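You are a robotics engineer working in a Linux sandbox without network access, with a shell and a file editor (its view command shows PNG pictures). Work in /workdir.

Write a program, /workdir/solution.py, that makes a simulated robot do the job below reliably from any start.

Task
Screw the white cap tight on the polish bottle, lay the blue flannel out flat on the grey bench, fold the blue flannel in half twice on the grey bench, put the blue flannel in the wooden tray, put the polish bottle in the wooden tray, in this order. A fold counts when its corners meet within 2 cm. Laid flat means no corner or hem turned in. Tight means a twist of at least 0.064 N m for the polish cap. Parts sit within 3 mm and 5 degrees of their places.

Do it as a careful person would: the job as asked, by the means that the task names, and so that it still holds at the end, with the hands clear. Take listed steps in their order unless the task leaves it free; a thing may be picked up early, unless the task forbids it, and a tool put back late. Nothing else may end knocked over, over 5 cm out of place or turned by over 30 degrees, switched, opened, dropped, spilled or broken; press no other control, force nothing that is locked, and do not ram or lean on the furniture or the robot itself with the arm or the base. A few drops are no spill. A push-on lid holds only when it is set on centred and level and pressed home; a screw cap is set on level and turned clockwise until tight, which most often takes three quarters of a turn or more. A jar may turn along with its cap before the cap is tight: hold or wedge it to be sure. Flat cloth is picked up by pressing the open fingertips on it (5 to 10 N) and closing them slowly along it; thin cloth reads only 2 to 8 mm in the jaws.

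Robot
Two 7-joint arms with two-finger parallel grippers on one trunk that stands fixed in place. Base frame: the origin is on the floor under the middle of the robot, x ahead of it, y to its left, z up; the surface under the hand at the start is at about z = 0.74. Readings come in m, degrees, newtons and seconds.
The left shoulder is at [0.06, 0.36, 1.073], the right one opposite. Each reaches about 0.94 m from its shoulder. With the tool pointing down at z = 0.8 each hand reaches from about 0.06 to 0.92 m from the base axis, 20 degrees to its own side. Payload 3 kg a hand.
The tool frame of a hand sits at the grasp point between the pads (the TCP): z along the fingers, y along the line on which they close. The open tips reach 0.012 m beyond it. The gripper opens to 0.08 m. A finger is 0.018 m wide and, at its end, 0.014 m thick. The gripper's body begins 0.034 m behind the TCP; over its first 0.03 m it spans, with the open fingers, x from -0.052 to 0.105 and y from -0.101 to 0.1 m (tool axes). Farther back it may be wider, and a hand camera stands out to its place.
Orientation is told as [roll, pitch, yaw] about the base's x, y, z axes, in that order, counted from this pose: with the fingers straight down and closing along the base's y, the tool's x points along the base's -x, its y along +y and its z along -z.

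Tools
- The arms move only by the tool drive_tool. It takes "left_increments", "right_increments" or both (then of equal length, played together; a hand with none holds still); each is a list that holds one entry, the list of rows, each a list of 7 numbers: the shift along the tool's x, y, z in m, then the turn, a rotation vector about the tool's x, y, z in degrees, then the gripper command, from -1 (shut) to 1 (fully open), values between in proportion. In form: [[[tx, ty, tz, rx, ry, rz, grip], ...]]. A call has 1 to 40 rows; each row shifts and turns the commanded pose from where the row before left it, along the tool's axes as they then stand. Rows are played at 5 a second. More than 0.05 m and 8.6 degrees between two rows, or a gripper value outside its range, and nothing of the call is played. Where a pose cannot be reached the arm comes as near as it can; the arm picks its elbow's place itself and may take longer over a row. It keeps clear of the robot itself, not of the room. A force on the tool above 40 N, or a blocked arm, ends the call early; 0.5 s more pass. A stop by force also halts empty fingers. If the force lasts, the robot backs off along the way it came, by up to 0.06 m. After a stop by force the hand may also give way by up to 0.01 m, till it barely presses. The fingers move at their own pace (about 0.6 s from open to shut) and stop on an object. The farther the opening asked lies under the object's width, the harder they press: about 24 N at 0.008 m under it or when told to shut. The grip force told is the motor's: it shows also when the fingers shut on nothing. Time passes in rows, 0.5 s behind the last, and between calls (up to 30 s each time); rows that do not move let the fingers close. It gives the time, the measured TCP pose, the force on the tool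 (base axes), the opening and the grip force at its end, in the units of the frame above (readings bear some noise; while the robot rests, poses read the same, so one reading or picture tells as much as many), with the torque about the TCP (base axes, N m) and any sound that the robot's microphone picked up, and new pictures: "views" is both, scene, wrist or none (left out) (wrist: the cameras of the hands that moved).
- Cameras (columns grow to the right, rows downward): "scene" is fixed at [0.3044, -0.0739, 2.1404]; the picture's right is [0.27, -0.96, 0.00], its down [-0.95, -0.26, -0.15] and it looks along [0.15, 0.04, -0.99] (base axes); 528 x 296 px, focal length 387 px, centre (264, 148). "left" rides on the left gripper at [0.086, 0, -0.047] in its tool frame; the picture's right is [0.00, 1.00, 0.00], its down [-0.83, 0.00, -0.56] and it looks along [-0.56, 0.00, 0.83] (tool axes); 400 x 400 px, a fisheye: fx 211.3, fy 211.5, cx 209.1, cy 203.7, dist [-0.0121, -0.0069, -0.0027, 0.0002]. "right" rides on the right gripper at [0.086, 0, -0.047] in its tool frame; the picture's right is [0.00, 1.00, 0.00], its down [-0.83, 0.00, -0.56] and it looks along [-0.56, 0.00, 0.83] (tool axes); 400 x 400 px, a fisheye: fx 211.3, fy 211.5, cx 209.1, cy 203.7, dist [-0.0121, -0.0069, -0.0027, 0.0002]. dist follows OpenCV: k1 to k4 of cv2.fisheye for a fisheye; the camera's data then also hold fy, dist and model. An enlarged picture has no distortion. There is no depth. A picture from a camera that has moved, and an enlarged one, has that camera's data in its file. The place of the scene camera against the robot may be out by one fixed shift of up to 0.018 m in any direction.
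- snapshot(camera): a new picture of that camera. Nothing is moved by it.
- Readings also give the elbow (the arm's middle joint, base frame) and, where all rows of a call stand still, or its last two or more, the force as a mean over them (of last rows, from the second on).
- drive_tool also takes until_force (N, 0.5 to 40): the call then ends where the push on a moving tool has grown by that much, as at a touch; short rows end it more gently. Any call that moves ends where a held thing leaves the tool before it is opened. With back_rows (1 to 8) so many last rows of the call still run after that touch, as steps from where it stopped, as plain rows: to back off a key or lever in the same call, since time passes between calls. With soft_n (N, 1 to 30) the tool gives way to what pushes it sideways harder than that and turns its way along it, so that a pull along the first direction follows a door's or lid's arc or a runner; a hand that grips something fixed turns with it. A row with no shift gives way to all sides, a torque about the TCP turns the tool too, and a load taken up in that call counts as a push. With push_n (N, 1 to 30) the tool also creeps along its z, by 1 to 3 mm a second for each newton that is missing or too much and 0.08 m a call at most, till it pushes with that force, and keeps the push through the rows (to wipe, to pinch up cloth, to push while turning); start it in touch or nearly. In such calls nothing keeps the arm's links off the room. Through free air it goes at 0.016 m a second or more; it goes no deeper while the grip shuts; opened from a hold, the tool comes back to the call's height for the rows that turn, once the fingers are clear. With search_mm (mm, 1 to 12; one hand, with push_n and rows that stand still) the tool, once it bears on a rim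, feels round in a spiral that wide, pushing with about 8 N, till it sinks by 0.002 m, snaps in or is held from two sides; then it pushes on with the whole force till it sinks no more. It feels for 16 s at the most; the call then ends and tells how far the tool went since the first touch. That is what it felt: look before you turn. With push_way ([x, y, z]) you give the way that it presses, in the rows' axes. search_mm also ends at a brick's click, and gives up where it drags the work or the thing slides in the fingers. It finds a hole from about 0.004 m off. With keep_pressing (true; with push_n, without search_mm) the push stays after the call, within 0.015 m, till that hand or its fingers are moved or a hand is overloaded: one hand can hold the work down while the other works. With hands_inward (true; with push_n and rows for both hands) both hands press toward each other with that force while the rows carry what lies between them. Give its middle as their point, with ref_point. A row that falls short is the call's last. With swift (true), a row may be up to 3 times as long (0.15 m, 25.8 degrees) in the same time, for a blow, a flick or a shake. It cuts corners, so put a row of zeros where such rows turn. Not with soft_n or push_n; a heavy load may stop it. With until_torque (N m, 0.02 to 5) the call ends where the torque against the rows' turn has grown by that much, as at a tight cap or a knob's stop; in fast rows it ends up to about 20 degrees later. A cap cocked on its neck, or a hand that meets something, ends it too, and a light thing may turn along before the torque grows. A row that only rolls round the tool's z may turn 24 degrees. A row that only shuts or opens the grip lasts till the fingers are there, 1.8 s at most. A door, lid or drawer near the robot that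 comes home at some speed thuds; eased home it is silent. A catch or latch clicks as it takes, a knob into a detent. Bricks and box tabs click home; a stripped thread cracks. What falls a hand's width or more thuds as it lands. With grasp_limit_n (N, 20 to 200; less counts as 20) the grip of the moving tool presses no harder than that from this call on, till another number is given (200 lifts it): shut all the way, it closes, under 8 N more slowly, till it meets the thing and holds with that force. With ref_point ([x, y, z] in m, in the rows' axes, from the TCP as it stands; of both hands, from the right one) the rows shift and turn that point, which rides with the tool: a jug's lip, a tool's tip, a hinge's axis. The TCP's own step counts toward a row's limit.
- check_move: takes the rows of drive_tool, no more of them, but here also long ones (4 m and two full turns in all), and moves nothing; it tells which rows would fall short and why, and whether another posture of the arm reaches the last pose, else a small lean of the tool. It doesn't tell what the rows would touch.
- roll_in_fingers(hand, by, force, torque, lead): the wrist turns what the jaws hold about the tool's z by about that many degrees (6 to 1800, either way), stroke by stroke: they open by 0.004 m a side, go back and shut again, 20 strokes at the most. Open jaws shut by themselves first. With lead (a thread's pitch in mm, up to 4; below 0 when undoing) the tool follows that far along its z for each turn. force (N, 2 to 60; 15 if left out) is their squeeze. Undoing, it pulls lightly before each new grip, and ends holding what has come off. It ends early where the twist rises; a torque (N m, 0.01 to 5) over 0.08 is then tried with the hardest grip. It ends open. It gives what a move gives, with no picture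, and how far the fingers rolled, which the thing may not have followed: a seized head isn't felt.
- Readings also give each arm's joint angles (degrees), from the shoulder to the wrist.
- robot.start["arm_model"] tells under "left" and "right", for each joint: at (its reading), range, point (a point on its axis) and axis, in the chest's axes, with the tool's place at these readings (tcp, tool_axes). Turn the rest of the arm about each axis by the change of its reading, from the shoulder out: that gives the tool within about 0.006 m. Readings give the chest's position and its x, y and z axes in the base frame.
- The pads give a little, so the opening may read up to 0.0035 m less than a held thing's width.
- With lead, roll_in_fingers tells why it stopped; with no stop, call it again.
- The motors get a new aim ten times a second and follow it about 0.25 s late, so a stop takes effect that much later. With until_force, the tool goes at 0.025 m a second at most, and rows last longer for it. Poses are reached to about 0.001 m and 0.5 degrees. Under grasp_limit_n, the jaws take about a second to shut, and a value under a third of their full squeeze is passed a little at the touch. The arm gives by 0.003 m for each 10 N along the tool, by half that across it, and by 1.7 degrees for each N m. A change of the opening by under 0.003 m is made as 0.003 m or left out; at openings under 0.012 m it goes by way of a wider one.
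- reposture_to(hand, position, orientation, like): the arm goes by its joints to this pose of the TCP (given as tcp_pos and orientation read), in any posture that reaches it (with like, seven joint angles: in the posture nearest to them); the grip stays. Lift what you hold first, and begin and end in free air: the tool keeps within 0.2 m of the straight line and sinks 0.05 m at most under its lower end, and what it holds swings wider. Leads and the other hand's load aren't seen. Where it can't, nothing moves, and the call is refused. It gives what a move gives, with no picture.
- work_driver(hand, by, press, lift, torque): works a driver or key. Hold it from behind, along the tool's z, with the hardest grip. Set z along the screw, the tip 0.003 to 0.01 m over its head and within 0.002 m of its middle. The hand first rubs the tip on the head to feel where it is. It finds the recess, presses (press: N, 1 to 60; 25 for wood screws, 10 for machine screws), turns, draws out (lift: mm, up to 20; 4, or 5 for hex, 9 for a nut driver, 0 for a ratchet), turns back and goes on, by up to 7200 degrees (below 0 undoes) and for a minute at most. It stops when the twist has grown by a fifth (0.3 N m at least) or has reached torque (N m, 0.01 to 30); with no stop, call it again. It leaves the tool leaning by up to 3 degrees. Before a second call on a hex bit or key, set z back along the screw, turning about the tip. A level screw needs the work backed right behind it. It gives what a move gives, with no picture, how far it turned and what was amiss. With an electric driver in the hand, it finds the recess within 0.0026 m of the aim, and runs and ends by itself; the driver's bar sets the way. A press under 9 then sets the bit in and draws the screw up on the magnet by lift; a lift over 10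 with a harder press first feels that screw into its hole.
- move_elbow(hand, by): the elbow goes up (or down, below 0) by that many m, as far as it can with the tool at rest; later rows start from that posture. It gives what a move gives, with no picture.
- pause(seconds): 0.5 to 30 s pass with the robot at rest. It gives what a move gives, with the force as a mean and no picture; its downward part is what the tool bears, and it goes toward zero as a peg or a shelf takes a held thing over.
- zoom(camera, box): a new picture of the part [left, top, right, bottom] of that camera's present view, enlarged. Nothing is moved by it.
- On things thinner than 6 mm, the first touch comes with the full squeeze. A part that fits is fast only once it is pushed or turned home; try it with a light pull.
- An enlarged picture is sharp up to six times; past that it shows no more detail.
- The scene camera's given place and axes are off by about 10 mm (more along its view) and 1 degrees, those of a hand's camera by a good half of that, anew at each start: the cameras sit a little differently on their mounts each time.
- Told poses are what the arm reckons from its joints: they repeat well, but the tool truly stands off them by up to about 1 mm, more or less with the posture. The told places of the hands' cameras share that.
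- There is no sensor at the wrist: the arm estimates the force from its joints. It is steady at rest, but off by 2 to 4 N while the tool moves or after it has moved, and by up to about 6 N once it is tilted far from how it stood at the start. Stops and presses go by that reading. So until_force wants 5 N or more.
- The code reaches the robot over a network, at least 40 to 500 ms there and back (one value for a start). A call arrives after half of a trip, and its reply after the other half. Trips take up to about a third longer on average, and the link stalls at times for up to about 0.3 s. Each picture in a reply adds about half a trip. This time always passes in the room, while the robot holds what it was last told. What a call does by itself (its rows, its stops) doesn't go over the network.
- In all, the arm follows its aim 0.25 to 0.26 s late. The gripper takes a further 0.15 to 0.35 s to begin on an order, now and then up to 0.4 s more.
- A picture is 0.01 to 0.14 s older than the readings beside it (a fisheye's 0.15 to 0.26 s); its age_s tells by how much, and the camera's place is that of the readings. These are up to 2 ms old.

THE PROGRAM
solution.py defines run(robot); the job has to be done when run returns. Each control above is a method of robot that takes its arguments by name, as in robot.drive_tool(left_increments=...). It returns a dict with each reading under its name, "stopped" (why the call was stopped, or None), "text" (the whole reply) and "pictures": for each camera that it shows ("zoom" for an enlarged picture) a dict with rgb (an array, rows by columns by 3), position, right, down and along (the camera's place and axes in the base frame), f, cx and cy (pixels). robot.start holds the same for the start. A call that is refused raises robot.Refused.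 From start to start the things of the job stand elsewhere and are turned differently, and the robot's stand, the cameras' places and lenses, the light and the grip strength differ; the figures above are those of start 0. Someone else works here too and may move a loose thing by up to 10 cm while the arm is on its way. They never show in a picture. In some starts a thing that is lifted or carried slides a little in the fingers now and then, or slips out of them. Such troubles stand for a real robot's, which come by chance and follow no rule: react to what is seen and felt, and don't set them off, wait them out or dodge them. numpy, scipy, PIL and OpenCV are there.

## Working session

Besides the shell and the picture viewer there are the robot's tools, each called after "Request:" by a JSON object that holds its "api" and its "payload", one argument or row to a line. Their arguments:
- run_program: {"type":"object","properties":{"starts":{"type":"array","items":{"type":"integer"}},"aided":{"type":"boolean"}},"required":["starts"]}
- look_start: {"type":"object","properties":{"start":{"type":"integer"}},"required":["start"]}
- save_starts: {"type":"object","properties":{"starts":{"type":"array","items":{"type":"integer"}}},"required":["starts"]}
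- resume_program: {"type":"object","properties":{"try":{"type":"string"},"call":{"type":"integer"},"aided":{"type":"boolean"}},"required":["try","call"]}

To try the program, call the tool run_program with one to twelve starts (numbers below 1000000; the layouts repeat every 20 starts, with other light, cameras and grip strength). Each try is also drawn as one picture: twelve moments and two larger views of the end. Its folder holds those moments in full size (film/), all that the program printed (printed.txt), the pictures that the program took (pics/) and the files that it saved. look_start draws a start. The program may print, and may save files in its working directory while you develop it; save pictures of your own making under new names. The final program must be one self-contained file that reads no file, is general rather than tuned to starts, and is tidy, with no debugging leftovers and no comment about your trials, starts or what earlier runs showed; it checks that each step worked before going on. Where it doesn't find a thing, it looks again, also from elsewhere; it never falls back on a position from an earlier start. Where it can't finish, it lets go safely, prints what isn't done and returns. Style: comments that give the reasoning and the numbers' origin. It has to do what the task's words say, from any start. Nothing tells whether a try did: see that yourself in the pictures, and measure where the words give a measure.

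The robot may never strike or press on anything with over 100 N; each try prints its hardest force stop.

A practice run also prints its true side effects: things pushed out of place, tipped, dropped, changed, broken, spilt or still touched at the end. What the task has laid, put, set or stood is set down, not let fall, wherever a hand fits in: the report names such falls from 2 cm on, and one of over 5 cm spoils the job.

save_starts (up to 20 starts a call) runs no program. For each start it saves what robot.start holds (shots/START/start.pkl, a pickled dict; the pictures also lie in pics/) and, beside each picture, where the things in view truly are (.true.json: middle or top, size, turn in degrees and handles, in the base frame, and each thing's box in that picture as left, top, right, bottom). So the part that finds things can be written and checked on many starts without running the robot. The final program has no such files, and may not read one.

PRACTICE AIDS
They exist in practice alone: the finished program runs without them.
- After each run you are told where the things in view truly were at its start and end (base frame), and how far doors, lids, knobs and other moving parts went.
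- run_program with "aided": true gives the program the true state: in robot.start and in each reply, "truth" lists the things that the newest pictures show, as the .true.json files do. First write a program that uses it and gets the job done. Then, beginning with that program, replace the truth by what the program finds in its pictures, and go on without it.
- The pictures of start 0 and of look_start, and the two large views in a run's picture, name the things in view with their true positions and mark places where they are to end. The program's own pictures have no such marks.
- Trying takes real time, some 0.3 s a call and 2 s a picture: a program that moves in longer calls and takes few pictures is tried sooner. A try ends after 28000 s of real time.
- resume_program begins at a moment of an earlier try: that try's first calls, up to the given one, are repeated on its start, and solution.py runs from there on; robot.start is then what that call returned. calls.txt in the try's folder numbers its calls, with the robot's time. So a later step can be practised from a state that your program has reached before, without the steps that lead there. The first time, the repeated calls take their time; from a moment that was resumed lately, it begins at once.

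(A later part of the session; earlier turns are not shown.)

```bash
cd /workdir; cat src/d_cloth.py | sed -n 420,700p; cat src/f_job.py
```

```text
        grasp = {h: grasp_at(h, ends[h]) for h in HANDS}
        if grasp[LEFT] is None:
            raise Failed("the flannel lies out of the left hand's reach")
        arms.must({h: [(moved(grasp[h], z=0.95), 0.052)] for h in HANDS}, turn=8.4)
        for hand in HANDS:
            arms.unwind(hand)
        self.gather(grasp, 0.052)
        start = dict(arms.pose)
        apart = np.linalg.norm((start[LEFT] - start[RIGHT])[:2])
        y = {LEFT: site.left - 0.03, RIGHT: site.left - 0.03 - apart}
        top, hang, end = BENCH + LONG / 2 + 0.03, max(site.front - 0.025, 0.24), site.front + LONG / 2 + 0.01
        self.carry([{h: moved(start[h], z=0.775) for h in HANDS}], 0.025)
        aside = self.off_the_shoulder()
        way = [(start[LEFT][0], 0, top), ((start[LEFT][0] + hang) / 2, aside, top), (hang, aside, top), (hang, 0, 0.82),
               (site.front + 0.02, 0, 0.78), (site.front + 0.08, 0, 0.765), (end, 0, 0.765)]
        self.carry([{h: moved(start[h], z=top) for h in HANDS}]
                   + [{h: pose((x, y[h] + by), z, -90 * SIDE[h]) for h in HANDS} for x, by, z in way], 0.02)
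        arms.must({h: [(None, 0.03)] * 3 + [moved(arms.pose[h], z=CLEAR)] for h in HANDS})
        self.middle, self.radius = np.array([end - LONG / 4, y[LEFT] - apart / 2]), 0.21

    def slide(self, sheet, middle, turn):
        """Slides and turns the folded flannel under the open fingertips: the plies grip each
        other better than the bench, so they move as one."""
        arms, site = self.arms, self.site
        # the fingertips stand apart along the longer side, with the wrist in the middle of its range
        easiest = bearing(outward(RIGHT, sheet.middle)) + 45 - turn / 2
        yaw = easiest + wrap(2 * (bearing(sheet.ahead) + 90 * (sheet.length > sheet.width) - easiest)) / 2
        if not (yaw_fits(RIGHT, sheet.middle, yaw) and yaw_fits(RIGHT, middle, yaw + turn)):
            yaw = easiest
        q = pose(sheet.middle, 0.77, yaw)
        arms.park(LEFT)
        arms.must({RIGHT: [(moved(arms.pose[RIGHT], z=max(arms.pose[RIGHT][2], CLEAR)), 0.08), moved(q, z=CLEAR)]}, turn=8.4)
        self.press(RIGHT, q)
        here = arms.pose[RIGHT]
        # it turns where its corners stay clear of the tray and on the bench
        radius = np.hypot(sheet.length, sheet.width) / 2
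        free = np.array([max(here[0], site.front + radius), min(here[1], site.left - radius)])
        path = [pose(free, here[2], yaw), pose(free, here[2], yaw + turn)] if abs(turn) > 20 else []
        arms.go({RIGHT: [None] + path + [pose(middle, here[2], yaw + turn)]}, step=0.01, turn=5, push_n=4)
        self.middle, self.creases = arms.pose[RIGHT][:2], [c + arms.pose[RIGHT][3] - here[3] for c in self.creases]
        arms.must({RIGHT: [moved(arms.pose[RIGHT], z=CLEAR)]})

    def square_corner(self, hand, guess, a, b):
        """Where two edges meet in the hand's picture; a and b point inward along them."""
        outline = self.close_look(hand, guess, BENCH + 0.003)
        near = outline[np.linalg.norm(outline - guess, axis=1) < 0.09]
        if len(near) == 0:
            raise Failed("a corner of the flannel is not to be seen")
        inside = near[(near @ (a + b)).argmin()] + 0.03 * (a + b)
        return edge_along(outline, inside, -a) + edge_along(outline, inside, -b) - inside

    def ledge(self, corner, along, inward):
        """How plainly the upper ply's hem shows as a step, 2 to 14 mm inside the outline by a corner."""
        arms, eyes = self.arms, self.eyes
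        middle = corner + 0.035 * along
        # seen from outside, the gap under that hem shows
        arms.must({RIGHT: [(moved(arms.pose[RIGHT], z=0.9), 0.08),
                           pose(middle + 0.045 * along - 0.06 * inward, 0.88, bearing(along))]}, turn=8.4, look=True)
        picture = eyes.enlarged(RIGHT, eyes.picture(RIGHT), middle, 0.05)
        keep('ledge', picture, eyes.white[RIGHT], corner, along, inward)  # DEV
        return ledge_step(picture, eyes.white[RIGHT], corner, along, inward)

    def fold_again(self, sheet):
        """Sweeps up one end of both plies and lays it on the other. The first fold leaves the plies
        a few millimetres askew, and the outer ply of this fold loses about 0.014 m on its way round,
        so the end at which the lower ply stands out is the one to take."""
        arms, ahead = self.arms, sheet.ahead
        side = -SIDE[self.spine]
        way, (target, corner) = side * sheet.left, sheet.corners[:2][::side]
        span, over, yaw = V['span'], V['over'], bearing(ahead)
        held = span + over
        q = pose(corner + (held - span / 2) * way + V['inset'] * ahead, 0.87, yaw, V['tilt'] * way)
        arms.must({RIGHT: [(moved(arms.pose[RIGHT], z=CLEAR), span), q]}, look=True)
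        outline = self.close_look(RIGHT, q[:2] - 0.04 * ahead, BENCH + 0.003)
        inside = q[:2] + 0.02 * way
        edge = edge_along(outline, inside - 0.02 * ahead, -way) + 0.02 * ahead
        inset = (inside - edge_along(outline, inside, -ahead)) @ ahead
        self.gather({RIGHT: moved(q, edge + (held - span / 2) * way - q[:2], z=BENCH + TIPS)}, span)
        radius, lifted = SHORT / 2 - held, arms.pose[RIGHT][:2]

        def carry(base, sense, angles):
            arms.must({RIGHT: [pose(base + sense * radius * (1 - np.cos(a)) * way,
                                    max(V['zrel'], BENCH + TIPS + 0.9 * radius * np.sin(a)), yaw)
                               for a in np.radians(angles)]}, step=0.018, look=True)
            cloth('carry')  # DEV
            self.check_held([RIGHT])

        carry(lifted, 1, [0, 30, 60, 90])
        target = target - span / 2 * way        # the sweep has drawn the flannel along
        for angles in ([70, 45], [25, 0]):
            target = self.square_corner(RIGHT, target, -way, ahead)
            carry(target + (inset + V['inward']) * ahead - (held + V['short']) * way, -1, angles)
        arms.must({RIGHT: [(None, 0.08)] * 4}, look=True)
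        cloth('opened')  # DEV
        self.middle, self.radius = target - SHORT / 4 * way + LONG / 4 * ahead, 0.15
        self.creases = [yaw, bearing(-way)]
        # The corner on the first fold is stiff and stays curled up: it is brushed over.
        start = pose(target + V['w0'] * ahead - 0.11 * way, 0.81, yaw)
        arms.must({RIGHT: [moved(arms.pose[RIGHT], z=0.82), (moved(start, z=0.82), 0.0), moved(start, z=V['wipe'])]})
        arms.must({RIGHT: [pose(target + V['w1'] * ahead + 0.01 * way, V['wipe'], yaw)]}, step=0.012, look=True)
        cloth('wiped')  # DEV
        arms.must({RIGHT: [moved(arms.pose[RIGHT], z=CLEAR)]})

    def fold_two(self, sheet):
        """Sweeps up the near end of both plies and lays it on the far end. `spine` is the hand
        on the side of the first fold; it leans aside, as the hands are only 0.14 m apart."""
        arms, spine, ahead, left = self.arms, self.spine, sheet.ahead, sheet.left
        corners, targets = dict(zip(HANDS, sheet.corners[:2])), dict(zip(HANDS, sheet.corners[:1:-1]))
        span, over = V['span'], V['over']
        inset = {h: V['sinset'] if h == spine else V['inset2'] for h in HANDS}

        def at(hand, xy, z, pitch=0):
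            return pose(xy, z, bearing(left) - 180 * (hand == LEFT), -SIDE[hand] * lean[hand] * left + pitch * ahead)

        def over_corner(hand, z):
            return at(hand, corners[hand] + (over + span / 2) * ahead - SIDE[hand] * inset[hand] * left, z, V['tilt'])

        # the least lean at which the arms keep clear of each other with 0.006 m to spare
        for on_hems in range(self.cramped, 22, 3):
            lean = {spine: 21 if spine == RIGHT else 14, OTHER[spine]: on_hems}
            way = [(0, 0.05, 0.93), (0, -0.003, 0.84), (0, -0.003, 0.755), (0.1, -0.003, 0.85), (0.17, -0.003, 0.77)]
            if arms.can({h: [moved(over_corner(h, z), x * ahead + SIDE[h] * y * left) for x, y, z in way] for h in HANDS}):
                break
        self.cramped = min(21, on_hems + 6)     # should it have to be done again
        print('# lean', lean)  # DEV
        for hand in (RIGHT, LEFT):
            here, above = arms.pose[hand], over_corner(hand, 0.84)
            arms.must({hand: [(moved(here, z=max(here[2], CLEAR)), span), moved(above, 0.05 * SIDE[hand] * left, z=0.9),
                              above]}, turn=8.4, look=True)
            corners[hand] = self.square_corner(hand, corners[hand], ahead, -SIDE[hand] * left)
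        self.gather({h: over_corner(h, BENCH + TIPS) for h in HANDS}, span)
        print('# swept', _r(corners[RIGHT]), _r(corners[LEFT]), arms.width)  # DEV
        start, held = dict(arms.pose), span + over
        apart = (start[LEFT] - start[RIGHT])[:2] @ left
        # The far end is drawn nearer till the left hand can reach it.
        drawn = 0.0
        while drawn < 0.12 and reaching(LEFT, at(LEFT, targets[LEFT] - (drawn + span / 2 + 0.01) * ahead, 0.77), 12) is None:
            drawn += 0.005
        radius = SHORT / 2 - held

        def height(angle):
            return max(V['zrel'], BENCH + TIPS + 0.9 * radius * np.sin(angle))

        self.carry([{h: at(h, start[h][:2] + (radius * (1 - np.cos(a)) - back) * ahead, height(a)) for h in HANDS}
                    for back, a in zip([0] + [drawn] * 4, np.radians([0, 0, 30, 60, 90]))], 0.02)
        targets = {h: targets[h] - (drawn + span / 2) * ahead for h in HANDS}
        free = OTHER[spine]
        for angles in ([70, 45], [25, 0]):
            targets = {h: self.square_corner(h, targets[h], -ahead, -SIDE[h] * left) for h in HANDS}
            left = unit(targets[LEFT] - targets[RIGHT])
            ahead = -leftward(left)
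            print('# target', _r(targets[RIGHT]), _r(targets[LEFT]))  # DEV
            end = {free: targets[free] - SIDE[free] * (inset[free] + V['inward']) * left}
            end[spine] = end[free] + SIDE[spine] * apart * left
            self.carry([{h: at(h, end[h] - (held + V['short2'] + radius * (1 - np.cos(a))) * ahead, height(a),
                               -V['pitch'] * np.cos(a)) for h in HANDS} for a in np.radians(angles)], 0.015)
        here = dict(arms.pose)
        arms.must({h: [(None, 0.08)] * 4 for h in HANDS}, look=True)
        cloth('opened')  # DEV
        if V['wipe2']:
            arms.must({h: [moved(here[h], -0.01 * ahead, z=V['wipe2']), moved(here[h], (0.04 + held + 0.015) * ahead, z=V['wipe2'])]
                       for h in HANDS}, step=0.008, look=True)
            cloth('wiped')  # DEV
        arms.must({h: [moved(arms.pose[h], 0.02 * SIDE[h] * left, z=CLEAR)] for h in HANDS})
        self.middle, self.radius = (targets[LEFT] + targets[RIGHT]) / 2 - SHORT / 4 * ahead, 0.15
        self.creases = [bearing(SIDE[spine] * left), bearing(-ahead)]

    def turn_for_second_fold(self, sheet):
        """Turns the strip so that the end where its lower ply stands out is the near one.
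        Returns it with the hand on the side of its fold."""
        site = self.site
        middle = np.array([max(site.front + 0.015, 0.345) + SHORT / 2, site.left - 0.015 - LONG / 4])
        self.slide(sheet, middle, wrap(90 * SIDE[self.spine] - bearing(sheet.ahead)))

    def measures(self, sheet, *sides):
        """Whether the sheet is a clean rectangle with these sides."""
        off = np.sort([sheet.length, sheet.width]) - np.sort(sides)
        return np.all((-0.016 < off) & (off < 0.014)) and sheet.gaps.max() < 0.02 and sheet.dent < 0.015

    def attempt(self, step, sheet, before, after):
        """Does a step, and again while it has left the flannel as it was. Returns the new Sheet."""
        for _ in range(3):
            done = True
            try:
                step(sheet)
            except Failed as trouble:
                print('# trouble', trouble)  # DEV
                done = False
                self.let_go()
            sheet = Sheet(self.look())
            cloth(step.__name__)  # DEV
            print('# sheet', _r([sheet.length, sheet.width, sheet.dent]), _r(sheet.gaps), _r(sheet.corners))  # DEV
            if done and self.measures(sheet, *after):
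                return sheet
            if not self.measures(sheet, *before):
                break
        raise Failed("a fold of the flannel has not come out even")

    def fold(self, sheet):
        """Folds the flat flannel twice. Returns it as a Sheet."""
        self.measure(sheet)
        flat, once, twice = (LONG, SHORT), (LONG / 2, SHORT), (LONG / 2, SHORT / 2)
        sheet = self.attempt(self.fold_once, sheet, flat, once)
        at_left, at_right = (self.ledge(sheet.corners[k], sheet.ahead, side * sheet.left) for k, side in ((0, -1), (1, 1)))
        print('# ledge', at_left, at_right)  # DEV
        self.spine = LEFT if at_left > 1.2 * at_right else RIGHT
        if V['hands'] == 2:
            sheet = self.attempt(self.turn_for_second_fold, sheet, once, once)
        return self.attempt(self.fold_two if V['hands'] == 2 else self.fold_again, sheet, once, twice)

    def spread_and_fold(self):
        """A fold that comes out uneven is undone by laying the flannel out anew."""
        for _ in range(3):
            sheet = self.spread()
            try:
                return self.fold(sheet)
            except Failed as trouble:
                print('# trouble', trouble)  # DEV
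                self.let_go()
        raise Failed("the flannel's folds do not come out even")

    # ------------------------------------------------------------ into the tray

    def draw_in(self, sheet, along, span):
        """Scoops up the first fold, which faces the tray and wraps all four plies, and draws the
        flannel over the rim by it."""
        arms, tray = self.arms, self.site.tray
        left, held = sheet.left, span - 0.005
        edge = edge_along(sheet.outline, sheet.middle, left)
        # 0.011 m past the middle, so that the trailing corners do not stay on the rim
        end = pose(tray.at(along, V['lead'] - held), 0.776, bearing(tray.along))
        above = pose(edge - (held - span / 2) * left, 0.82, bearing(sheet.ahead), -V['ttilt'] * left)
        hand = RIGHT if in_reach(RIGHT, moved(above, z=BENCH + TIPS)) and reaching(RIGHT, end, 15) is not None else LEFT
        arms.park(OTHER[hand])
        arms.must({hand: [(moved(arms.pose[hand], z=max(arms.pose[hand][2], 0.93)), span), moved(above, z=0.93), above]},
                  turn=8.4, look=True)
        seen = edge_along(self.close_look(hand, edge, BENCH + 0.005), edge - 0.04 * left, left)
        print('# transfer', hand, _r(seen - edge))  # DEV
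        self.press(hand, moved(above, seen - edge, z=0.77 + 0.02 * (tray.outside(edge) < 0.01)))
        self.shut([hand], V['tpush'])
        arms.must({hand: [moved(arms.pose[hand], up=0.02, lean=(0, 0))]})
        cloth('scoop')  # DEV
        if arms.width[hand] < (0.006, 0.003)[V['F']]:        # four plies read over 0.007
            arms.must({hand: [moved(arms.pose[hand], up=-0.015)] + [(None, span)] * 3})
            raise Failed("not all plies are in the jaws")
        # the hand stays high till the trailing edge is over the rim
        arms.must({hand: [moved(arms.pose[hand], 0.02 * left, z=0.82), moved(end, -0.015 * tray.across, z=0.82),
                          moved(end, -0.006 * tray.across, z=0.805), end]}, step=0.012)
        cloth('down')  # DEV
        arms.must({hand: [(None, 0.02)] * 3 + [moved(end, z=CLEAR)]}, step=0.015)
        self.middle = tray.at(along, 0)

    def into_tray(self, sheet):
        """Lays the folded flannel across the tray's near end. Returns its outline there."""
        site = self.site
        site.look_at_tray()
        along = [SHORT, LONG][V['F']] / 4 + 0.025 - TRAY[0] / 2
        for span in V['tspan'] + np.array([0, 0.006, 0.012, 0.012]):
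            tray = site.tray
            try:
                if tray.outside(sheet.outline).min() > -0.015:
                    beside = tray.at(along, -TRAY[1] / 2 - 0.05 - [LONG, SHORT][V['F']] / 4)
                    self.creases = [c + wrap(4 * (bearing(sheet.ahead) - c)) / 4 for c in self.creases]
                    turn = wrap(bearing(tray.across) - self.creases[V['F']])
                    if abs(turn) > 5 or np.linalg.norm(sheet.middle - beside) > 0.015:
                        self.slide(sheet, beside, turn)
                        sheet = Sheet(self.look())
                cloth('slid')  # DEV
                self.draw_in(sheet, along, span)
            except Failed as trouble:
                print('# trouble', trouble)  # DEV
                self.let_go()
            site.look_at_tray()
            sheet = Sheet(self.look(hand=handier(self.middle)))
            cloth('tray')  # DEV
            print('# outside', site.tray.outside(sheet.outline).max(), _r([sheet.length, sheet.width, sheet.dent]), _r(sheet.gaps))  # DEV
            if site.tray.outside(sheet.outline).max() < 0:
                return sheet.outline
        raise Failed("the flannel does not lie in the tray")


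# ---------------------------------------------------------------- the job

def run(robot):
    arms = Arms(robot)
    eyes = Eyes(arms)
    undone = ["screw the cap on", "lay the flannel flat", "fold the flannel twice",
              "put the flannel in the tray", "put the bottle in the tray"]
    try:
        site = Site(eyes)
        print('cal', {h: _r(1000 * e, 1) for h, e in eyes.error.items()}, eyes.white, 'site', site.front, site.left, _r(site.tray.middle), bearing(site.tray.along))  # DEV
        flannel = Flannel(arms, eyes, site)
        bottle = Bottle(arms, eyes, site, flannel)
        bottle.close()
        undone.pop(0)
        bottle.stand_aside()
        sheet = flannel.spread_and_fold()
        del undone[:2]
        outline = flannel.into_tray(sheet)
        undone.pop(0)
        bottle.into_tray(outline)
        undone.pop(0)
    except Failed as trouble:
        print("FAILED", trouble)
    for hand in HANDS:
        arms.go({hand: [(moved(arms.pose[hand], z=max(arms.pose[hand][2], 0.95)), 0.08)]})
    if undone:
        print("Not done:", "; ".join(undone))
```

```bash
cd /workdir; cat src/a_motion.py src/c_eyes.py
```

```text
from contextlib import suppress

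import cv2
import numpy as np
from scipy.ndimage import gaussian_filter1d
from scipy.optimize import least_squares
from scipy.spatial.transform import Rotation

LEFT, RIGHT = HANDS = ("left", "right")
SIDE = {LEFT: 1, RIGHT: -1}
OTHER = {LEFT: RIGHT, RIGHT: LEFT}
SHOULDER = {h: np.array([0.06, 0.36 * SIDE[h], 1.073]) for h in HANDS}
BENCH = 0.74            # height of the bench top
TIPS = 0.012            # the fingertips reach this far beyond the TCP
CLEAR = 0.88            # TCP height at which the tips pass over all loose things
PARK = {LEFT: (0.36, 0.62), RIGHT: (0.38, -0.68)}       # where a hand is out of the other's way


class Failed(Exception):
    """A step could not be done; the text says which."""


class Blocked(Failed):
    """A move ended early."""


# ---------------------------------------------------------------- geometry

def unit(v):
    return np.asarray(v, float) / np.linalg.norm(v)


def bearing(v):
    return float(np.degrees(np.arctan2(v[1], v[0])))


def heading(angle):
    return np.array([np.cos(np.radians(angle)), np.sin(np.radians(angle))])


def leftward(v):
    return np.array([-v[1], v[0]])


def wrap(angle):
    return (angle + 180) % 360 - 180


def unwrapped(angle, near):
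    return near + wrap(angle - near)


def pose(xy, z, yaw, lean=(0, 0)):
    """A hand's pose: TCP, yaw (not wrapped, so it tells the way the wrist is wound) and
    lean (level direction in which the fingers point, times their angle from straight down)."""
    return np.array([xy[0], xy[1], z, yaw, lean[0], lean[1]], float)


def moved(q, by=(0, 0), up=0.0, z=None, yaw=None, lean=None):
    return pose(q[:2] + by, q[2] + up if z is None else z,
                q[3] if yaw is None else yaw, q[4:] if lean is None else lean)


def tool_axes(q):
    turn = (Rotation.from_rotvec([q[5], -q[4], 0], degrees=True)
            * Rotation.from_euler("z", q[3], degrees=True))
    return turn.as_matrix() @ np.diag([-1.0, 1.0, -1.0])


def outward(hand, xy):
    return unit(np.asarray(xy)[:2] - SHOULDER[hand][:2])


def within_wrist(hand, xy, yaw, margin=12):
    """The nearest yaw that the last joint allows. It turns from -209 to 119 degrees, counted
    from the arm's direction."""
    middle = bearing(outward(hand, xy)) - 45 * SIDE[hand]
    return min(max(yaw, middle - 164 + margin), middle + 164 - margin)


def yaw_fits(hand, xy, yaw, margin=12):
    return within_wrist(hand, xy, yaw, margin) == yaw


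def stretch(hand, q):
    """From the shoulder to the wrist's middle, which by the arm model lies 0.21 m behind
    the TCP and 0.088 m beside the tool's axis."""
    axis = tool_axes(q)[:, 2]
    arm = q[:3] - 0.21 * axis - SHOULDER[hand]
    along = arm @ axis
    return np.hypot(along, np.linalg.norm(arm - along * axis) - 0.088)


def in_reach(hand, q, spare=0.008):
    """The elbow's range lets the wrist be 0.213 to 0.719 m from the shoulder."""
    return 0.213 + 2 * spare <= stretch(hand, q) <= 0.719 - spare


def reaching(hand, q, most=45, way=None):
    """The pose, leaned just so far that the arm reaches it; None if `most` degrees won't do."""
    if way is None:
        way = outward(hand, q) * (1 if stretch(hand, q) > 0.4 else -1)
    for angle in range(most + 1):
        leaned = moved(q, lean=q[4:] + angle * way)
        if in_reach(hand, leaned):
            return leaned
    return None


def kept_over(q, height):
    """The pose, raised so far that the gripper's body and camera stay above this height."""
    corners = np.array([[x, y, z] for x, side, z in ((-0.052, 0.03, -0.034), (-0.032, 0.1, -0.034),
                                                     (0.032, 0.1, -0.034), (0.11, 0.02, -0.04))
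                        for y in (-side, side)])
    return moved(q, z=max(q[2], height - (corners @ tool_axes(q)[2]).min()))


def handier(*places):
    """The hand with the most reach to spare at these places on the bench."""
    return max(HANDS, key=lambda h: min(0.253 - abs(stretch(h, pose(xy, 0.8, 0)) - 0.466) for xy in places))


# ---------------------------------------------------------------- motion

class Arms:
    """Drives the hands through way points: a pose, (pose, opening) or (None, opening).
    A pose that is too far or too near for the arm is leaned into its reach."""

    def __init__(self, robot):
        self.robot = robot
        self.pose, self.width, self.joints = {}, {}, {}
        self.note(robot.start)
        self.opening = {h: 0.0 if robot.start[h + "_grasp_force"] > 3 else min(0.08, self.width[h])
                        for h in HANDS}

    def note(self, reply):
        self.reply = reply
        for hand in HANDS:
            if hand + "_tcp_pos" not in reply:
                continue
            tcp = np.array(reply[hand + "_tcp_pos"])
            turn = Rotation.from_euler("xyz", reply[hand + "_orientation"], degrees=True)
            fingers = turn.apply([0, 0, -1.0])
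            level = max(np.hypot(*fingers[:2]), 1e-9)
            lean = fingers[:2] / level * np.degrees(np.arctan2(level, -fingers[2]))
            upright = Rotation.from_rotvec([lean[1], -lean[0], 0], degrees=True).inv() * turn
            self.joints[hand] = reply[hand + "_joint angles"]
            wound = bearing(outward(hand, tcp)) + SIDE[hand] * self.joints[hand][6]
            yaw = unwrapped(upright.as_rotvec(degrees=True)[2], wound)
            self.pose[hand] = pose(tcp, tcp[2], yaw, lean)
            self.width[hand] = reply[hand + "_width"]
        return reply

    def rows(self, paths, step, turn):
        here = {h: self.pose[h] for h in paths}
        opening = dict(self.opening)
        rows = {h: [] for h in paths}
        for k in range(max(map(len, paths.values()))):
            way = {}
            for hand, path in paths.items():
                point = path[min(k, len(path) - 1)]
                goal, width = point if isinstance(point, tuple) else (point, None)
                leaned = None if goal is None else reaching(hand, goal)
                way[hand] = np.zeros(6) if goal is None else (goal if leaned is None else leaned) - here[hand]
                opening[hand] = opening[hand] if width is None else width
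            count = int(np.ceil(max(1, *(max(np.linalg.norm(w[:3]) / step, np.linalg.norm(w[3:]) / turn)
                                         for w in way.values()))))
            for hand in paths:
                for _ in range(count):
                    axes = tool_axes(here[hand])
                    here[hand] = here[hand] + way[hand] / count
                    spin = Rotation.from_matrix(axes.T @ tool_axes(here[hand])).as_rotvec(degrees=True)
                    shift = axes.T @ way[hand][:3] / count
                    rows[hand].append([float(v) for v in (*shift, *spin, opening[hand] / 0.04 - 1)])
        return rows

    def can(self, paths):
        """Whether the arms reach the whole way without meeting each other or the trunk."""
        rows = self.rows(paths, 0.1, 20)
        reply = self.robot.check_move(**{h + "_increments": [r[:40]] for h, r in rows.items()})
        return "short" not in reply["text"]

    def go(self, paths, step=0.045, turn=7.5, look=False, **options):
        """True if the way was gone to its end."""
        rows = self.rows(paths, step, turn)
        if look:
            # still rows let the arm settle, as the picture is up to 0.26 s older than the readings
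            rows = {h: r + [[0.0] * 6 + r[-1][6:]] * 3 for h, r in rows.items()}
        count = len(next(iter(rows.values())))
        for first in range(0, count, 40):
            part = {h + "_increments": [r[first:first + 40]] for h, r in rows.items()}
            if look and first + 40 >= count:
                part["views"] = "wrist"
            try:
                reply = self.note(self.robot.drive_tool(**part, **options))
            except self.robot.Refused as refusal:
                raise Blocked(f"a move was refused: {refusal}")
            for hand in paths:
                self.opening[hand] = (rows[hand][first:first + 40][-1][6] + 1) * 0.04
            if reply["stopped"] or "out of reach" in reply["text"]:
                return False
        return True

    def must(self, paths, **options):
        if not self.go(paths, **options):
            raise Blocked(self.reply["stopped"] or "a pose was out of reach")

    def unwind(self, hand):
        """The arm can wind joint 1 up against joint 3 till it loses reach; this takes that back."""
        here, joints = self.pose[hand], self.joints[hand]
        if abs(joints[2]) > 55 and here[2] > CLEAR + 0.04:        # on its way the tool may sink 0.05 m
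            turn = Rotation.from_matrix(tool_axes(here) @ np.diag([-1.0, 1.0, -1.0]))
            like = [-SIDE[hand] * bearing(outward(hand, here)), 0, 0, joints[3], 0, 70, joints[6]]
            with suppress(self.robot.Refused):
                self.note(self.robot.reposture_to(hand=hand, position=here[:3].tolist(), like=like,
                                                  orientation=turn.as_euler("xyz", degrees=True).tolist()))

    def part(self):
        """Arms that have come too close to each other may only move apart."""
        away = unit((self.pose[LEFT] - self.pose[RIGHT])[:2])
        for way in (away, np.array([0, 1.0])):
            self.go({h: [moved(self.pose[h], 0.025 * SIDE[h] * way, up=0.01)] for h in HANDS}, step=0.012)

    def park(self, hand):
        for _ in range(4):
            here = self.pose[hand]
            if np.linalg.norm(here[:2] - PARK[hand]) < 0.02:
                return
            yaw = here[3] if yaw_fits(hand, PARK[hand], here[3], 25) else 0
            up = moved(here, (0, 0.02 * SIDE[hand]), z=max(here[2], CLEAR + 0.05))
            if self.go({hand: [up, pose(PARK[hand], 1.0, yaw)]}, turn=8.4):
                self.unwind(hand)
                return
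            self.part()
        raise Blocked("an arm cannot get out of the way")

# ---------------------------------------------------------------- looking

SURVEY = 1.115          # TCP height from which a hand's camera takes in the whole flannel
HOVER = 0.86            # TCP height for a last look at a corner; the heap is up to 0.08 high


class Eyes:
    def __init__(self, arms):
        self.arms = arms
        self.error = {h: np.zeros(6) for h in HANDS}
        self.pads, self.white = dict.fromkeys(HANDS), {}

    def corrected(self, hand, picture):
        return remounted(dict(picture, tool=tool_axes(self.arms.pose[hand])), self.error[hand])

    def picture(self, hand):
        """The picture that came with the last move, or a new one."""
        reply = self.arms.reply
        if hand not in reply.get("pictures", {}):
            reply = self.arms.robot.snapshot(camera=hand)
        return self.corrected(hand, reply["pictures"][hand])

    def enlarged(self, hand, picture, middle, radius, z=BENCH):
        ring = [[*(np.asarray(middle)[:2] + radius * heading(a)), z] for a in range(0, 360, 30)]
        pixels = project(picture, ring)
        size = int(np.clip(np.ptp(pixels, axis=0).max(), 66, 300))
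        left, top = np.clip((pixels.min(0) + pixels.max(0) - size) / 2, 0, 400 - size).astype(int).tolist()
        reply = self.arms.robot.zoom(camera=hand, box=[left, top, left + size, top + size])
        return self.corrected(hand, reply["pictures"]["zoom"])

    def calibrate(self):
        """Finds each camera's true place and the bench's colour in it. Returns the last pictures."""
        taken = {h: [] for h in HANDS}
        # low enough for the pads to stand against the bench, and turned so that the background changes
        for x, y, z, yaw in [(0.44, 0.27, 0.97, 0), (0.40, 0.20, 0.95, -10), (0.42, 0.22, 0.95, 25),
                             (0.60, 0.30, 0.96, 35), (0.56, 0.20, 0.97, 5), (0.44, 0.20, 1.10, 0),
                             (0.62, 0.22, 0.95, 20), (0.38, 0.30, 0.95, 45), (0.44, 0.20, 1.10, 0)]:
            self.arms.must({h: [(pose((x, SIDE[h] * y - 0.05), z, -SIDE[h] * yaw), 0.08)] for h in HANDS},
                           look=True)
            for hand in HANDS:
                taken[hand].append(self.picture(hand))
                pads = z > 1 and not self.pads[hand] and find_pads(taken[hand], self.arms.pose[hand][:3])
                if pads:
                    error, _, misfit = fit_mount(pads)
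                    if misfit < 11:
                        self.pads[hand], self.error[hand] = pads, error
            if all(self.pads.values()):
                break
        pictures = {h: self.picture(h) for h in HANDS}
        for hand in HANDS:
            plan = Plan([pictures[hand]], (0.65, -0.15), (0.2, 0.35), grain=0.003)
            tint = plan.tint(0)[plan.seen]
            white = np.median(tint, 0)
            for width in (0.25, 0.15, 0.08):
                white = np.median(tint[np.abs(tint - white).max(1) < width], 0)
            self.white[hand] = white
        return pictures

    def survey(self, hand, middle, radius, yaw=None, aside=0.0, height=SURVEY):
        """Takes the hand's camera over a place. Returns its picture."""
        arms = self.arms
        arms.park(OTHER[hand])
        yaw = arms.pose[hand][3] if yaw is None else yaw
        while not yaw_fits(hand, middle, yaw, 30):
            yaw -= np.sign(yaw - bearing(outward(hand, middle))) * 10
        # the camera rides 0.086 m behind the TCP and sees 20 degrees behind itself
        behind = max(min(0.06, radius), radius - 0.35 * (height - BENCH))
        goal = pose(middle + heading(yaw) * (0.086 - behind) + heading(yaw + 90) * aside, height, yaw)
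        goal[0] = max(goal[0], 0.32)        # clear of the trunk
        while not in_reach(hand, goal):
            goal = moved(goal, 0.01 * outward(hand, goal) * (-1 if stretch(hand, goal) > 0.4 else 1))
        for _ in range(3):
            there = arms.go({hand: [moved(arms.pose[hand], z=max(CLEAR, arms.pose[hand][2])), goal]}, turn=8.4, look=True)
            arms.unwind(hand)
            if there:
                return self.picture(hand)
        raise Blocked("the camera cannot be taken there")


class Site:
    """The bench's `front` edge and the tray. The flannel is worked on to the right of y = `left`."""

    def __init__(self, eyes):
        self.eyes = eyes
        self.pictures = eyes.calibrate()
        self.front = np.mean([front_edge(self.pictures[h], eyes.white[h]) for h in HANDS])
        trays = [find_tray(self.pictures[h], eyes.white[h]) for h in HANDS]
        self.tray = next(filter(None, trays), Tray((self.front + 0.3, 0), 0))
        self.look_at_tray()

    def look_at_tray(self):
        for shift in ((0, 0), (-0.05, 0.15), (-0.05, -0.15), (0, 0.3)):
            middle = self.tray.middle + shift
            hand = handier(middle)
            tray = find_tray(self.eyes.survey(hand, middle, 0.2, 0), self.eyes.white[hand])
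            if tray:
                self.tray, self.left = tray, tray.right - 0.02
                return
        raise Failed("the tray is not to be seen")
```

```bash
cd /workdir; cat src/b_vision.py
```

```text
# ---------------------------------------------------------------- cameras

def project(picture, points):
    ray = np.asarray(points, float) - picture["position"]
    x, y, z = ray @ picture["right"], ray @ picture["down"], ray @ picture["along"]
    if picture.get("model") == "fisheye":
        radius = np.hypot(x, y) + 1e-12
        angle = np.arctan2(radius, z)
        scale = angle * np.polyval([*picture["dist"][::-1], 1], angle ** 2) / radius
    else:
        scale = 1 / np.maximum(z, 1e-6)
    return np.stack([picture["cx"] + picture["f"] * x * scale,
                     picture["cy"] + picture.get("fy", picture["f"]) * y * scale], -1)


def remounted(picture, error):
    """The picture with its camera shifted and turned by the mount's error, given in tool axes."""
    axes, change = picture["tool"], error - picture.get("error", 0)
    turn = Rotation.from_rotvec(axes @ change[3:]).as_matrix()
    return dict(picture, error=error, position=picture["position"] + axes @ change[:3],
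                **{name: turn @ picture[name] for name in ("right", "down", "along")})


def find_pads(pictures, tcp):
    """The last picture, a point on each open pad, and the pixels at which these show.

    The pads are the only thing that is dark in pictures from different places. The point is where
    a pad's end meets its innermost bulge, at (0.0065, +-0.0368, 0.011) in the tool frame."""
    axes = pictures[-1]["tool"]
    grey = np.max([p["rgb"].mean(2) / np.median(p["rgb"][100:300, 100:300]) for p in pictures], 0)
    grey = cv2.GaussianBlur(grey, (0, 0), 0.7)
    seen = []
    for side in (-1, 1):
        corner = project(pictures[-1], tcp + axes @ [0, side * 0.043, 0.003]).astype(int) - 45
        patch = cv2.resize(grey[corner[1]:corner[1] + 90, corner[0]:corner[0] + 90], None,
                           fx=4, fy=4, interpolation=cv2.INTER_CUBIC)
        dark = patch < 0.52 * np.percentile(patch, 4) + 0.48 * np.median(patch)
        dark = cv2.morphologyEx(dark.astype("u1"), cv2.MORPH_OPEN, disc(25))
        _, labels, stats, middles = cv2.connectedComponentsWithStats(dark)
        weight = stats[1:, cv2.CC_STAT_AREA] / (1 + ((middles[1:] - 180) ** 2).sum(1) / 100 ** 2)
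        if len(weight) == 0:
            return None
        rows, columns = np.nonzero(labels == 1 + np.argmax(weight))
        if not 8000 < len(rows) < 30000:        # a pad covers about 28 x 42 px, here 4 times enlarged
            return None
        end = np.percentile(rows, 2)
        bulge = np.percentile(columns[rows < end + 104], 50 - 48 * side)
        seen.append(corner + (np.array([bulge, end]) + 0.5) / 4 - 0.5)
    marks = tcp + np.array([[0.0065, -0.0368, 0.011], [0.0065, 0.0368, 0.011]]) @ axes.T
    return pictures[-1], marks, np.array(seen)


def fit_mount(pads, views=()):
    """The mount's error that best explains where the pads show and, in `views`, the same points
    on the bench as (picture, places). Returns it with the points' true places and the misfit."""
    spread = np.repeat([0.005, 0.009], 3)       # of the mounts: half the scene camera's, in m and radians
    known = [(pads[0], pads[1], pads[2])] if pads else []
    shown = [(picture, project(picture, on_bench(places))) for picture, places in views]

    def misfit(x):
        off = [(project(remounted(p, x[:6]), marks) - seen) / 0.7 for p, marks, seen in known]
        off += [(project(remounted(p, x[:6]), on_bench(x[6:])) - seen) / 0.4 for p, seen in shown]
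        return np.concatenate([x[:6] / spread] + [part.ravel() for part in off])

    fit = least_squares(misfit, np.append(np.zeros(6), views[0][1] if views else []), x_scale=0.005)
    return fit.x[:6], fit.x[6:].reshape(-1, 2), fit.cost


def on_bench(places, z=BENCH + 0.002):
    places = np.reshape(places, (-1, 2))
    return np.c_[places, np.full(len(places), z)]


def disc(size):
    return cv2.getStructuringElement(cv2.MORPH_ELLIPSE, (size, size))


class Plan:
    """A picture redrawn as seen from straight above, true to scale at one height."""

    def __init__(self, pictures, middle, half, z=BENCH + 0.002, grain=0.001, below=0.25):
        self.grain, self.z = grain, z
        self.origin = np.asarray(middle, float)[:2] - half
        size = np.round(2 * np.broadcast_to(half, 2) / grain).astype(int)
        self.xy = self.place(np.stack(np.meshgrid(np.arange(size[0]), np.arange(size[1])), -1))
        points = np.dstack([self.xy, np.full(self.xy.shape[:2], z)])
        self.rgb = np.zeros((size[1], size[0], 3), "f4")
        self.seen = np.zeros((size[1], size[0]), bool)
        for picture in pictures:
            pixel = project(picture, points).astype("f4")
            height, width = picture["rgb"].shape[:2]
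            inside = (pixel > 1).all(-1) & (pixel < [width - 2, height - 2]).all(-1)
            inside &= open_view(picture, points, below)
            rgb = cv2.remap(picture["rgb"], pixel[..., 0], pixel[..., 1], cv2.INTER_CUBIC)
            self.rgb[inside] = rgb[inside]
            self.seen |= inside

    def place(self, pixel):
        return self.origin + (np.asarray(pixel) + 0.5) * self.grain

    def tint(self, white):
        """Logarithms of red and of blue over green, less those of the grey bench."""
        return tints(cv2.GaussianBlur(self.rgb, (0, 0), 0.8)) - white

    def outlines(self, mask):
        """The outlines of a mask's blobs in the base frame, the largest first."""
        found = cv2.findContours(mask.astype("u1"), cv2.RETR_EXTERNAL, cv2.CHAIN_APPROX_NONE)[0]
        return [self.place(c[:, 0]) for c in sorted(found, key=cv2.contourArea, reverse=True)]


def open_view(picture, points, below=0.25):
    """Which points lie within the lens's circle and short of the fingers, whose tips show
    14 degrees (a slope of 0.25) below its axis."""
    ray = points - picture["position"]
    along = ray @ picture["along"]
    return (along > 0.59 * np.linalg.norm(ray, axis=-1)) & (ray @ picture["down"] < below * along)


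def tints(rgb):
    level = np.log(np.asarray(rgb, "f4") + 8)
    return level[..., [0, 2]] - level[..., [1]]


def area(outline):
    return cv2.contourArea(np.asarray(outline, "f4"))


# ---------------------------------------------------------------- the flannel in pictures

def blue_mask(plan, white):
    """The flannel is 0.75 bluer than red, so its edge lies at half that; the sheen on its
    ridges brings it down to 0.2. Teal things are no bluer than they are green."""
    tint = plan.tint(white)
    blueness = (tint[..., 1] - tint[..., 0]) * (plan.seen & (tint[..., 1] > 0.04))
    sheen = cv2.erode((blueness > 0.18).astype("u1"), disc(5))
    return cv2.morphologyEx((blueness > 0.38) | sheen, cv2.MORPH_CLOSE, disc(3))


def flannel_outline(plan, white):
    """The outline of the largest blue patch, a point each millimetre, counter-clockwise."""
    found = plan.outlines(blue_mask(plan, white))
    if not found or area(found[0]) < 0.02 ** 2:
        return None
    line = gaussian_filter1d(found[0], 1.0, axis=0, mode="wrap")
    if cv2.contourArea(line.astype("f4"), True) < 0:
        line = line[::-1]
    line = np.vstack([line, line[:1]])
    length = np.append(0, np.cumsum(np.linalg.norm(np.diff(line, axis=0), axis=1)))
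    steps = np.arange(0, length[-1], 0.001)
    return np.stack([np.interp(steps, length, line[:, k]) for k in (0, 1)], 1)


BLUNT = 3.0      # the flaw from which a bend no longer passes for a corner


class Corner:
    """A corner of an outline: tip, way (unit bisector, inward), angle, index on the outline,
    and flaw: about 1 or less for a cut corner lying flat, more for the rounded bend of a fold."""

    def __init__(self, outline, index):
        hems, bend = [], 0
        for side in (-1, 1):
            hem = outline[(index + side * np.arange(4, 25)) % len(outline)]
            middle = hem.mean(0)
            along, across = np.linalg.svd(hem - middle)[2]
            hems.append((middle, along * np.sign(along @ (middle - outline[index]))))
            bend = max(bend, np.abs((hem - middle) @ across).max())
        (a, along_a), (b, along_b) = hems
        self.tip = a + along_a * np.linalg.lstsq(np.c_[along_a, -along_b], b - a, rcond=None)[0][0]
        self.way = unit(along_a + along_b)
        self.angle = np.degrees(np.arccos(np.clip(along_a @ along_b, -1, 1)))
        self.index = index
        blunt = np.linalg.norm(outline - self.tip, axis=1).min()
        self.flaw = abs(self.angle - 90) / 25 + bend / 0.001 + max(0, blunt - 0.002) / 0.002


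def inner_angles(outline, arm):
    """The angle at each point of an outline, between the points `arm` millimetres to either side."""
    back, ahead = np.roll(outline, arm, 0) - outline, np.roll(outline, -arm, 0) - outline
    cross = ahead[:, 0] * back[:, 1] - ahead[:, 1] * back[:, 0]
    return np.degrees(np.arctan2(cross, (back * ahead).sum(1))) % 360


def corners_of(outline, arm=12, widest=135):
    """Where the outline bends outward by more than 45 degrees within `arm` millimetres."""
    angle = inner_angles(outline, arm)
    sharpest = np.min([np.roll(angle, k) for k in range(-arm, arm + 1)], 0)
    return [Corner(outline, i) for i in np.nonzero((angle < widest) & (angle == sharpest))[0]]


def holds_on(outline, point):
    """The places to pinch: corners, blunt bends, under which a corner is often tucked, and
    the place nearest to a point."""
    found = [c for c in corners_of(outline) if c.flaw < BLUNT]
    nearest = np.linalg.norm(outline - point, axis=1).argmin()
    for bend in corners_of(outline, 40) + [Corner(outline, nearest)]:
        tip = outline[bend.index]
        if all(np.linalg.norm(c.tip - tip) > 0.035 for c in found):
            bend.tip, bend.flaw = tip, BLUNT
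            bend.way = leftward(unit(outline[(bend.index + 25) % len(outline)] - outline[bend.index - 25]))
            found.append(bend)
    return found


class Sheet:
    """Straight lines through the four sides of an outline. Their `corners` come in the order
    near left, near right, far right, far left; `gaps` tells how far the cloth stays off each,
    `points` its angle there, and `dent` how far it strays from the lines elsewhere."""

    def __init__(self, outline):
        box = cv2.boxPoints(cv2.minAreaRect(outline.astype("f4"))).astype(float)
        box = box[np.argsort([(bearing(p - box.mean(0)) - 90) % 360 for p in box])]
        sides = np.roll(box, -1, 0) - box
        depths = np.array([(outline - a) @ leftward(unit(side)) for a, side in zip(box, sides)])
        normals, offsets = [], []
        for k, (a, side) in enumerate(zip(box, sides)):
            hem = outline[(depths.argmin(0) == k) & (np.abs((outline - a) @ side / (side @ side) - 0.5) < 0.38)]
            line = [*unit(side), *a]
            if len(hem) > 20:
                line = cv2.fitLine((1000 * hem).astype("f4"), cv2.DIST_HUBER, 0, 0.01, 0.01).ravel() / [1, 1, 1000, 1000]
            normals.append(leftward(line[:2]))
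            offsets.append(normals[-1] @ line[2:])
        normals, offsets = np.array(normals), np.array(offsets)
        self.place(np.array([np.linalg.lstsq(normals[[k - 1, k]], offsets[[k - 1, k]], rcond=None)[0]
                             for k in range(4)]))
        to_corners = np.linalg.norm(outline[:, None] - self.corners, axis=-1)
        self.gaps = to_corners.min(0)
        self.points = np.array([inner_angles(outline, 7)[near].min() for near in (to_corners < self.gaps + 0.002).T])
        self.dent = np.abs(outline @ normals.T - offsets).min(1)[to_corners.min(1) > 0.05].max(initial=0)
        self.outline = outline

    def place(self, corners):
        self.corners, self.middle = corners, corners.mean(0)
        lengthwise = (corners[2] + corners[3] - corners[0] - corners[1]) / 2
        self.ahead, self.length = unit(lengthwise), np.linalg.norm(lengthwise)
        self.left = leftward(self.ahead)
        self.width = (corners[0] + corners[3] - corners[1] - corners[2]) @ self.left / 2


def edge_along(outline, point, way):
    """Where the outline is met on going from `point` along `way`, over a fingertip's width."""
    ahead, aside = ((outline - point) @ np.c_[way, leftward(way)]).T
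    met = ahead[(np.abs(aside) < 0.008) & (ahead > 0)]
    if len(met) == 0:
        raise Failed("an edge of the flannel is not to be seen")
    return point + way * np.median(met[met < met.min() + 0.015])


def ledge_step(picture, white, corner, along, inward):
    """The mean size of the greatest step in brightness that runs beside a hem, just inside it."""
    plan = Plan([picture], corner + 0.035 * along, 0.06, BENCH + 0.003, 0.0005)
    across, lengthwise = np.meshgrid(np.arange(-0.012, 0.03, plan.grain), np.arange(0.008, 0.065, plan.grain))
    places = corner + across[..., None] * inward + lengthwise[..., None] * along
    pixel = ((places - plan.origin) / plan.grain - 0.5).astype("f4")
    level, blue = (cv2.remap(image.astype("f4"), pixel[..., 0], pixel[..., 1], cv2.INTER_LINEAR)
                   for image in (np.log(plan.rgb[..., 2].clip(0) + 8), blue_mask(plan, white)))
    step = np.abs(gaussian_filter1d(gaussian_filter1d(level, 8, axis=0), 1.2, axis=1, order=1))
    depth = np.cumsum(blue, axis=1) * plan.grain
    return np.where((depth > 0.002) & (depth < 0.014), step, 0).max(1).mean()


# ---------------------------------------------------------------- the hard things in pictures

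TRAY = np.array([0.32, 0.235])      # outside; its rim is 0.025 high and 0.005 thick
RIM, FLOOR = BENCH + 0.025, BENCH + 0.005
CAP_RADIUS, CAP_HEIGHT = 0.0125, 0.017
NECK = BENCH + 0.1055               # the white insert in the bottle's mouth, 0.0165 across
CAPPED = BENCH + 0.108              # the top of the cap once it is screwed down
BOTTLE_RADIUS = 0.021


def grey_mask(plan, white):
    """The bare bench: no tint, and neither much darker nor much lighter than most of it."""
    level = cv2.GaussianBlur(plan.rgb.mean(2), (0, 0), 0.8)
    plain = plan.seen & (np.abs(plan.tint(white)).max(2) < 0.07)
    usual = np.percentile(level[plain], 60) if plain.any() else 1
    return plain & (level > 0.55 * usual) & (level < 1.35 * usual)


def front_edge(picture, white):
    """The x of the bench's front edge, where the largest grey patch ends toward the robot.
    About 0.007 m of that patch is the slab's front face."""
    plan = Plan([picture], (0.42, picture["position"][1]), (0.27, 0.2), z=BENCH, grain=0.002)
    grey = cv2.morphologyEx(grey_mask(plan, white).astype("u1"), cv2.MORPH_OPEN, disc(9))
    _, labels, stats, _ = cv2.connectedComponentsWithStats(grey)
    bench = labels == 1 + np.argmax(stats[1:, cv2.CC_STAT_AREA])
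    return 0.007 + plan.origin[0] + plan.grain * np.median(bench.argmax(1)[bench.any(1)])


class Tray:
    """`along` points down its length, away from the robot, and `across` to its left."""

    def __init__(self, middle, yaw):
        self.middle, self.along, self.across = np.array(middle), heading(yaw), heading(yaw + 90)
        self.right = self.at(0, -TRAY[1] / 2)[1] - TRAY[0] / 2 * abs(self.along[1])

    def at(self, along, across):
        return self.middle + along * self.along + across * self.across

    def local(self, points):
        return (np.asarray(points) - self.middle) @ np.c_[self.along, self.across]

    def outside(self, points):
        return (np.abs(self.local(points)) - TRAY / 2).max(-1)


def find_tray(picture, white):
    """Fits the tray's outline to a dark brown patch: red 0.37 over green, where the light
    wood of the next bench has 0.17. The flannel may lie in it."""
    plan = Plan([picture], (0.7, picture["position"][1]), (0.38, 0.5), z=RIM, grain=0.002)
    tint = plan.tint(white)
    brown = plan.seen & (tint[..., 0] > 0.24) & (tint[..., 1] < -0.1)
    inner = cv2.erode(plan.seen.astype("u1"), disc(7))
    for outline in plan.outlines(cv2.morphologyEx(brown.astype("u1"), cv2.MORPH_CLOSE, disc(3)))[:3]:
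        column, row = ((outline - plan.origin) / plan.grain).astype(int).T
        edge = outline[inner[row, column] > 0]
        middle, _, yaw = cv2.minAreaRect(outline.astype("f4"))
        if len(edge) < 150:
            continue
        fit = least_squares(lambda p: Tray(p[:2], p[2]).outside(edge) + 0.001, [*middle, (yaw + 45) % 90 - 45],
                            loss="cauchy", f_scale=0.004, x_scale=[0.01, 0.01, 3])
        tray = Tray(fit.x[:2], fit.x[2])
        on_rim = tray.local(edge[np.abs(fit.fun) < 0.008])
        if len(on_rim) > 0.5 * len(edge) and np.all(np.ptp(on_rim, axis=0) > (0.1, 0.21)):
            return tray
    return None


def white_discs(picture, white, middle, half, z, radius):
    """Middles of white discs of this radius at this height, the clearest first. A third of
    the rim may be faint, since a cap's white wall adjoins its top on the camera's side."""
    plan = Plan([picture], middle, half, z, 0.0005 if half < 0.08 else 0.001, below=0.42)
    level = cv2.GaussianBlur(np.log(np.maximum(plan.rgb[..., 2], 0) + 8), (0, 0), 0.7)
    ways = heading(np.arange(0, 360, 15)).T

    def ring(image, size):
        return np.array([cv2.warpAffine(image, np.c_[np.eye(2), -way * size / plan.grain], image.shape[::-1])
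                         for way in ways])

    score = np.sort(ring(level, radius - 0.003) - ring(level, radius + 0.003), 0)[8]
    plain = (plan.seen & (np.abs(plan.tint(white)).max(2) < 0.12)).astype("f4")
    score *= (ring(plain, radius / 2).mean(0) > 0.8) & (ring(plan.seen.astype("f4"), radius + 0.004).min(0) > 0.9)
    steps = ring(level, radius - 0.001) - ring(level, radius + 0.001)
    near = int(0.007 / plan.grain)
    peaks = np.argwhere((score > 0.1) & (score == cv2.dilate(score, disc(3 * near | 1))))
    found = []
    for row, column in sorted(peaks, key=lambda p: -score[tuple(p)]):
        part = np.s_[row - near:row + near + 1, column - near:column + near + 1]
        free = ways @ unit(plan.xy[row, column] - picture["position"][:2]) > -0.3
        fit = np.tanh(steps[free][(np.s_[:], *part)] / 0.3).mean(0)
        weight = np.maximum(fit - 0.85 * fit.max(), 1e-6)
        found.append(np.average(plan.xy[part].reshape(-1, 2), 0, weight.ravel()))
    return found


def colours_round(picture, xy, radius, z):
    ring = on_bench(xy + radius * heading(np.arange(0, 360, 15)).T, z)
    pixel = project(picture, ring).astype("f4")[None]
    return cv2.remap(picture["rgb"], pixel[..., 0], pixel[..., 1], cv2.INTER_LINEAR)[0]


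def amber(tint):
    """The bottle is 1.0 redder than blue; the tray has 0.6."""
    return (tint[..., 0] - tint[..., 1] > 0.72) & (tint[..., 1] < -0.25)


def find_bottles(picture, white, middle, half, capped, floor=BENCH):
    """The bottle is a white top over an amber shoulder."""
    z, radius = (CAPPED, CAP_RADIUS) if capped else (NECK, 0.0082)
    for xy in white_discs(picture, white, middle, half, z + floor - BENCH, radius):
        if amber(tints(colours_round(picture, xy, 0.017, floor + 0.075)) - white).mean() > 0.5:
            yield xy


class Cap:
    """A spot that may be the cap. Seen from straight above it is `upright` if it is a full disc.
    On its side it is a block, 0.017 m long in the direction `axis`; open end up it is hollow."""

    def __init__(self, outline, plan, lighter, brown):
        box = cv2.boxPoints(cv2.minAreaRect(1000 * outline.astype("f4"))).astype(float) / 1000
        short, long = sorted(np.diff(box[:3], axis=0), key=np.linalg.norm)
        self.xy, self.sides = box.mean(0), np.linalg.norm([short, long], axis=1)
        away = np.linalg.norm(plan.xy - self.xy, axis=-1)
        middle, rim = np.median(lighter[away < 0.005]), np.percentile(lighter[abs(away - 0.011) < 0.0015], 60)
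        hollow = middle < 0.7 * rim
        self.axis = None if hollow or self.sides[0] > max(0.0205, 0.86 * self.sides[1]) else bearing(short)
        self.upright = not hollow and self.axis is None
        # The cap is 1.5 times as light as the bench and lies apart; the bottle's white top has amber by it.
        round_it = plan.seen & (abs(away - 0.025) < 0.007)
        self.likely = ((rim > 1.03 if hollow else middle > 1.4) and brown[away < 0.025].mean() < 0.04
                       and np.sum(abs(lighter[round_it] - 0.9) < 0.3) > 0.7 * round_it.sum())


def find_caps(picture, white, middle, half):
    """Untinted spots of the cap's size: light ones, and dark ones for its inside."""
    plan = Plan([picture], middle, half, BENCH + CAP_HEIGHT)
    if not plan.seen.any():
        return
    blue = np.where(plan.seen, plan.rgb[..., 2], np.median(plan.rgb[plan.seen, 2])).clip(0, 255).astype("u1")
    lighter = (cv2.GaussianBlur(blue, (0, 0), 0.8) + 8.0) / (cv2.medianBlur(blue, 61) + 8.0)
    tint = plan.tint(white)
    plain = plan.seen & (np.abs(tint).max(2) < 0.15)
    for mask in (lighter > 1.25, lighter < 0.75):
        for outline in plan.outlines(cv2.morphologyEx((plain & mask).astype("u1"), cv2.MORPH_CLOSE, disc(3))):
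            if 0.012 ** 2 < area(cv2.convexHull(outline.astype("f4"))) < 0.033 ** 2:
                cap = Cap(outline, plan, lighter, plan.seen & amber(tint))
                if cap.likely and 0.013 < cap.sides[0] and cap.sides[1] < 0.04:
                    yield cap
```

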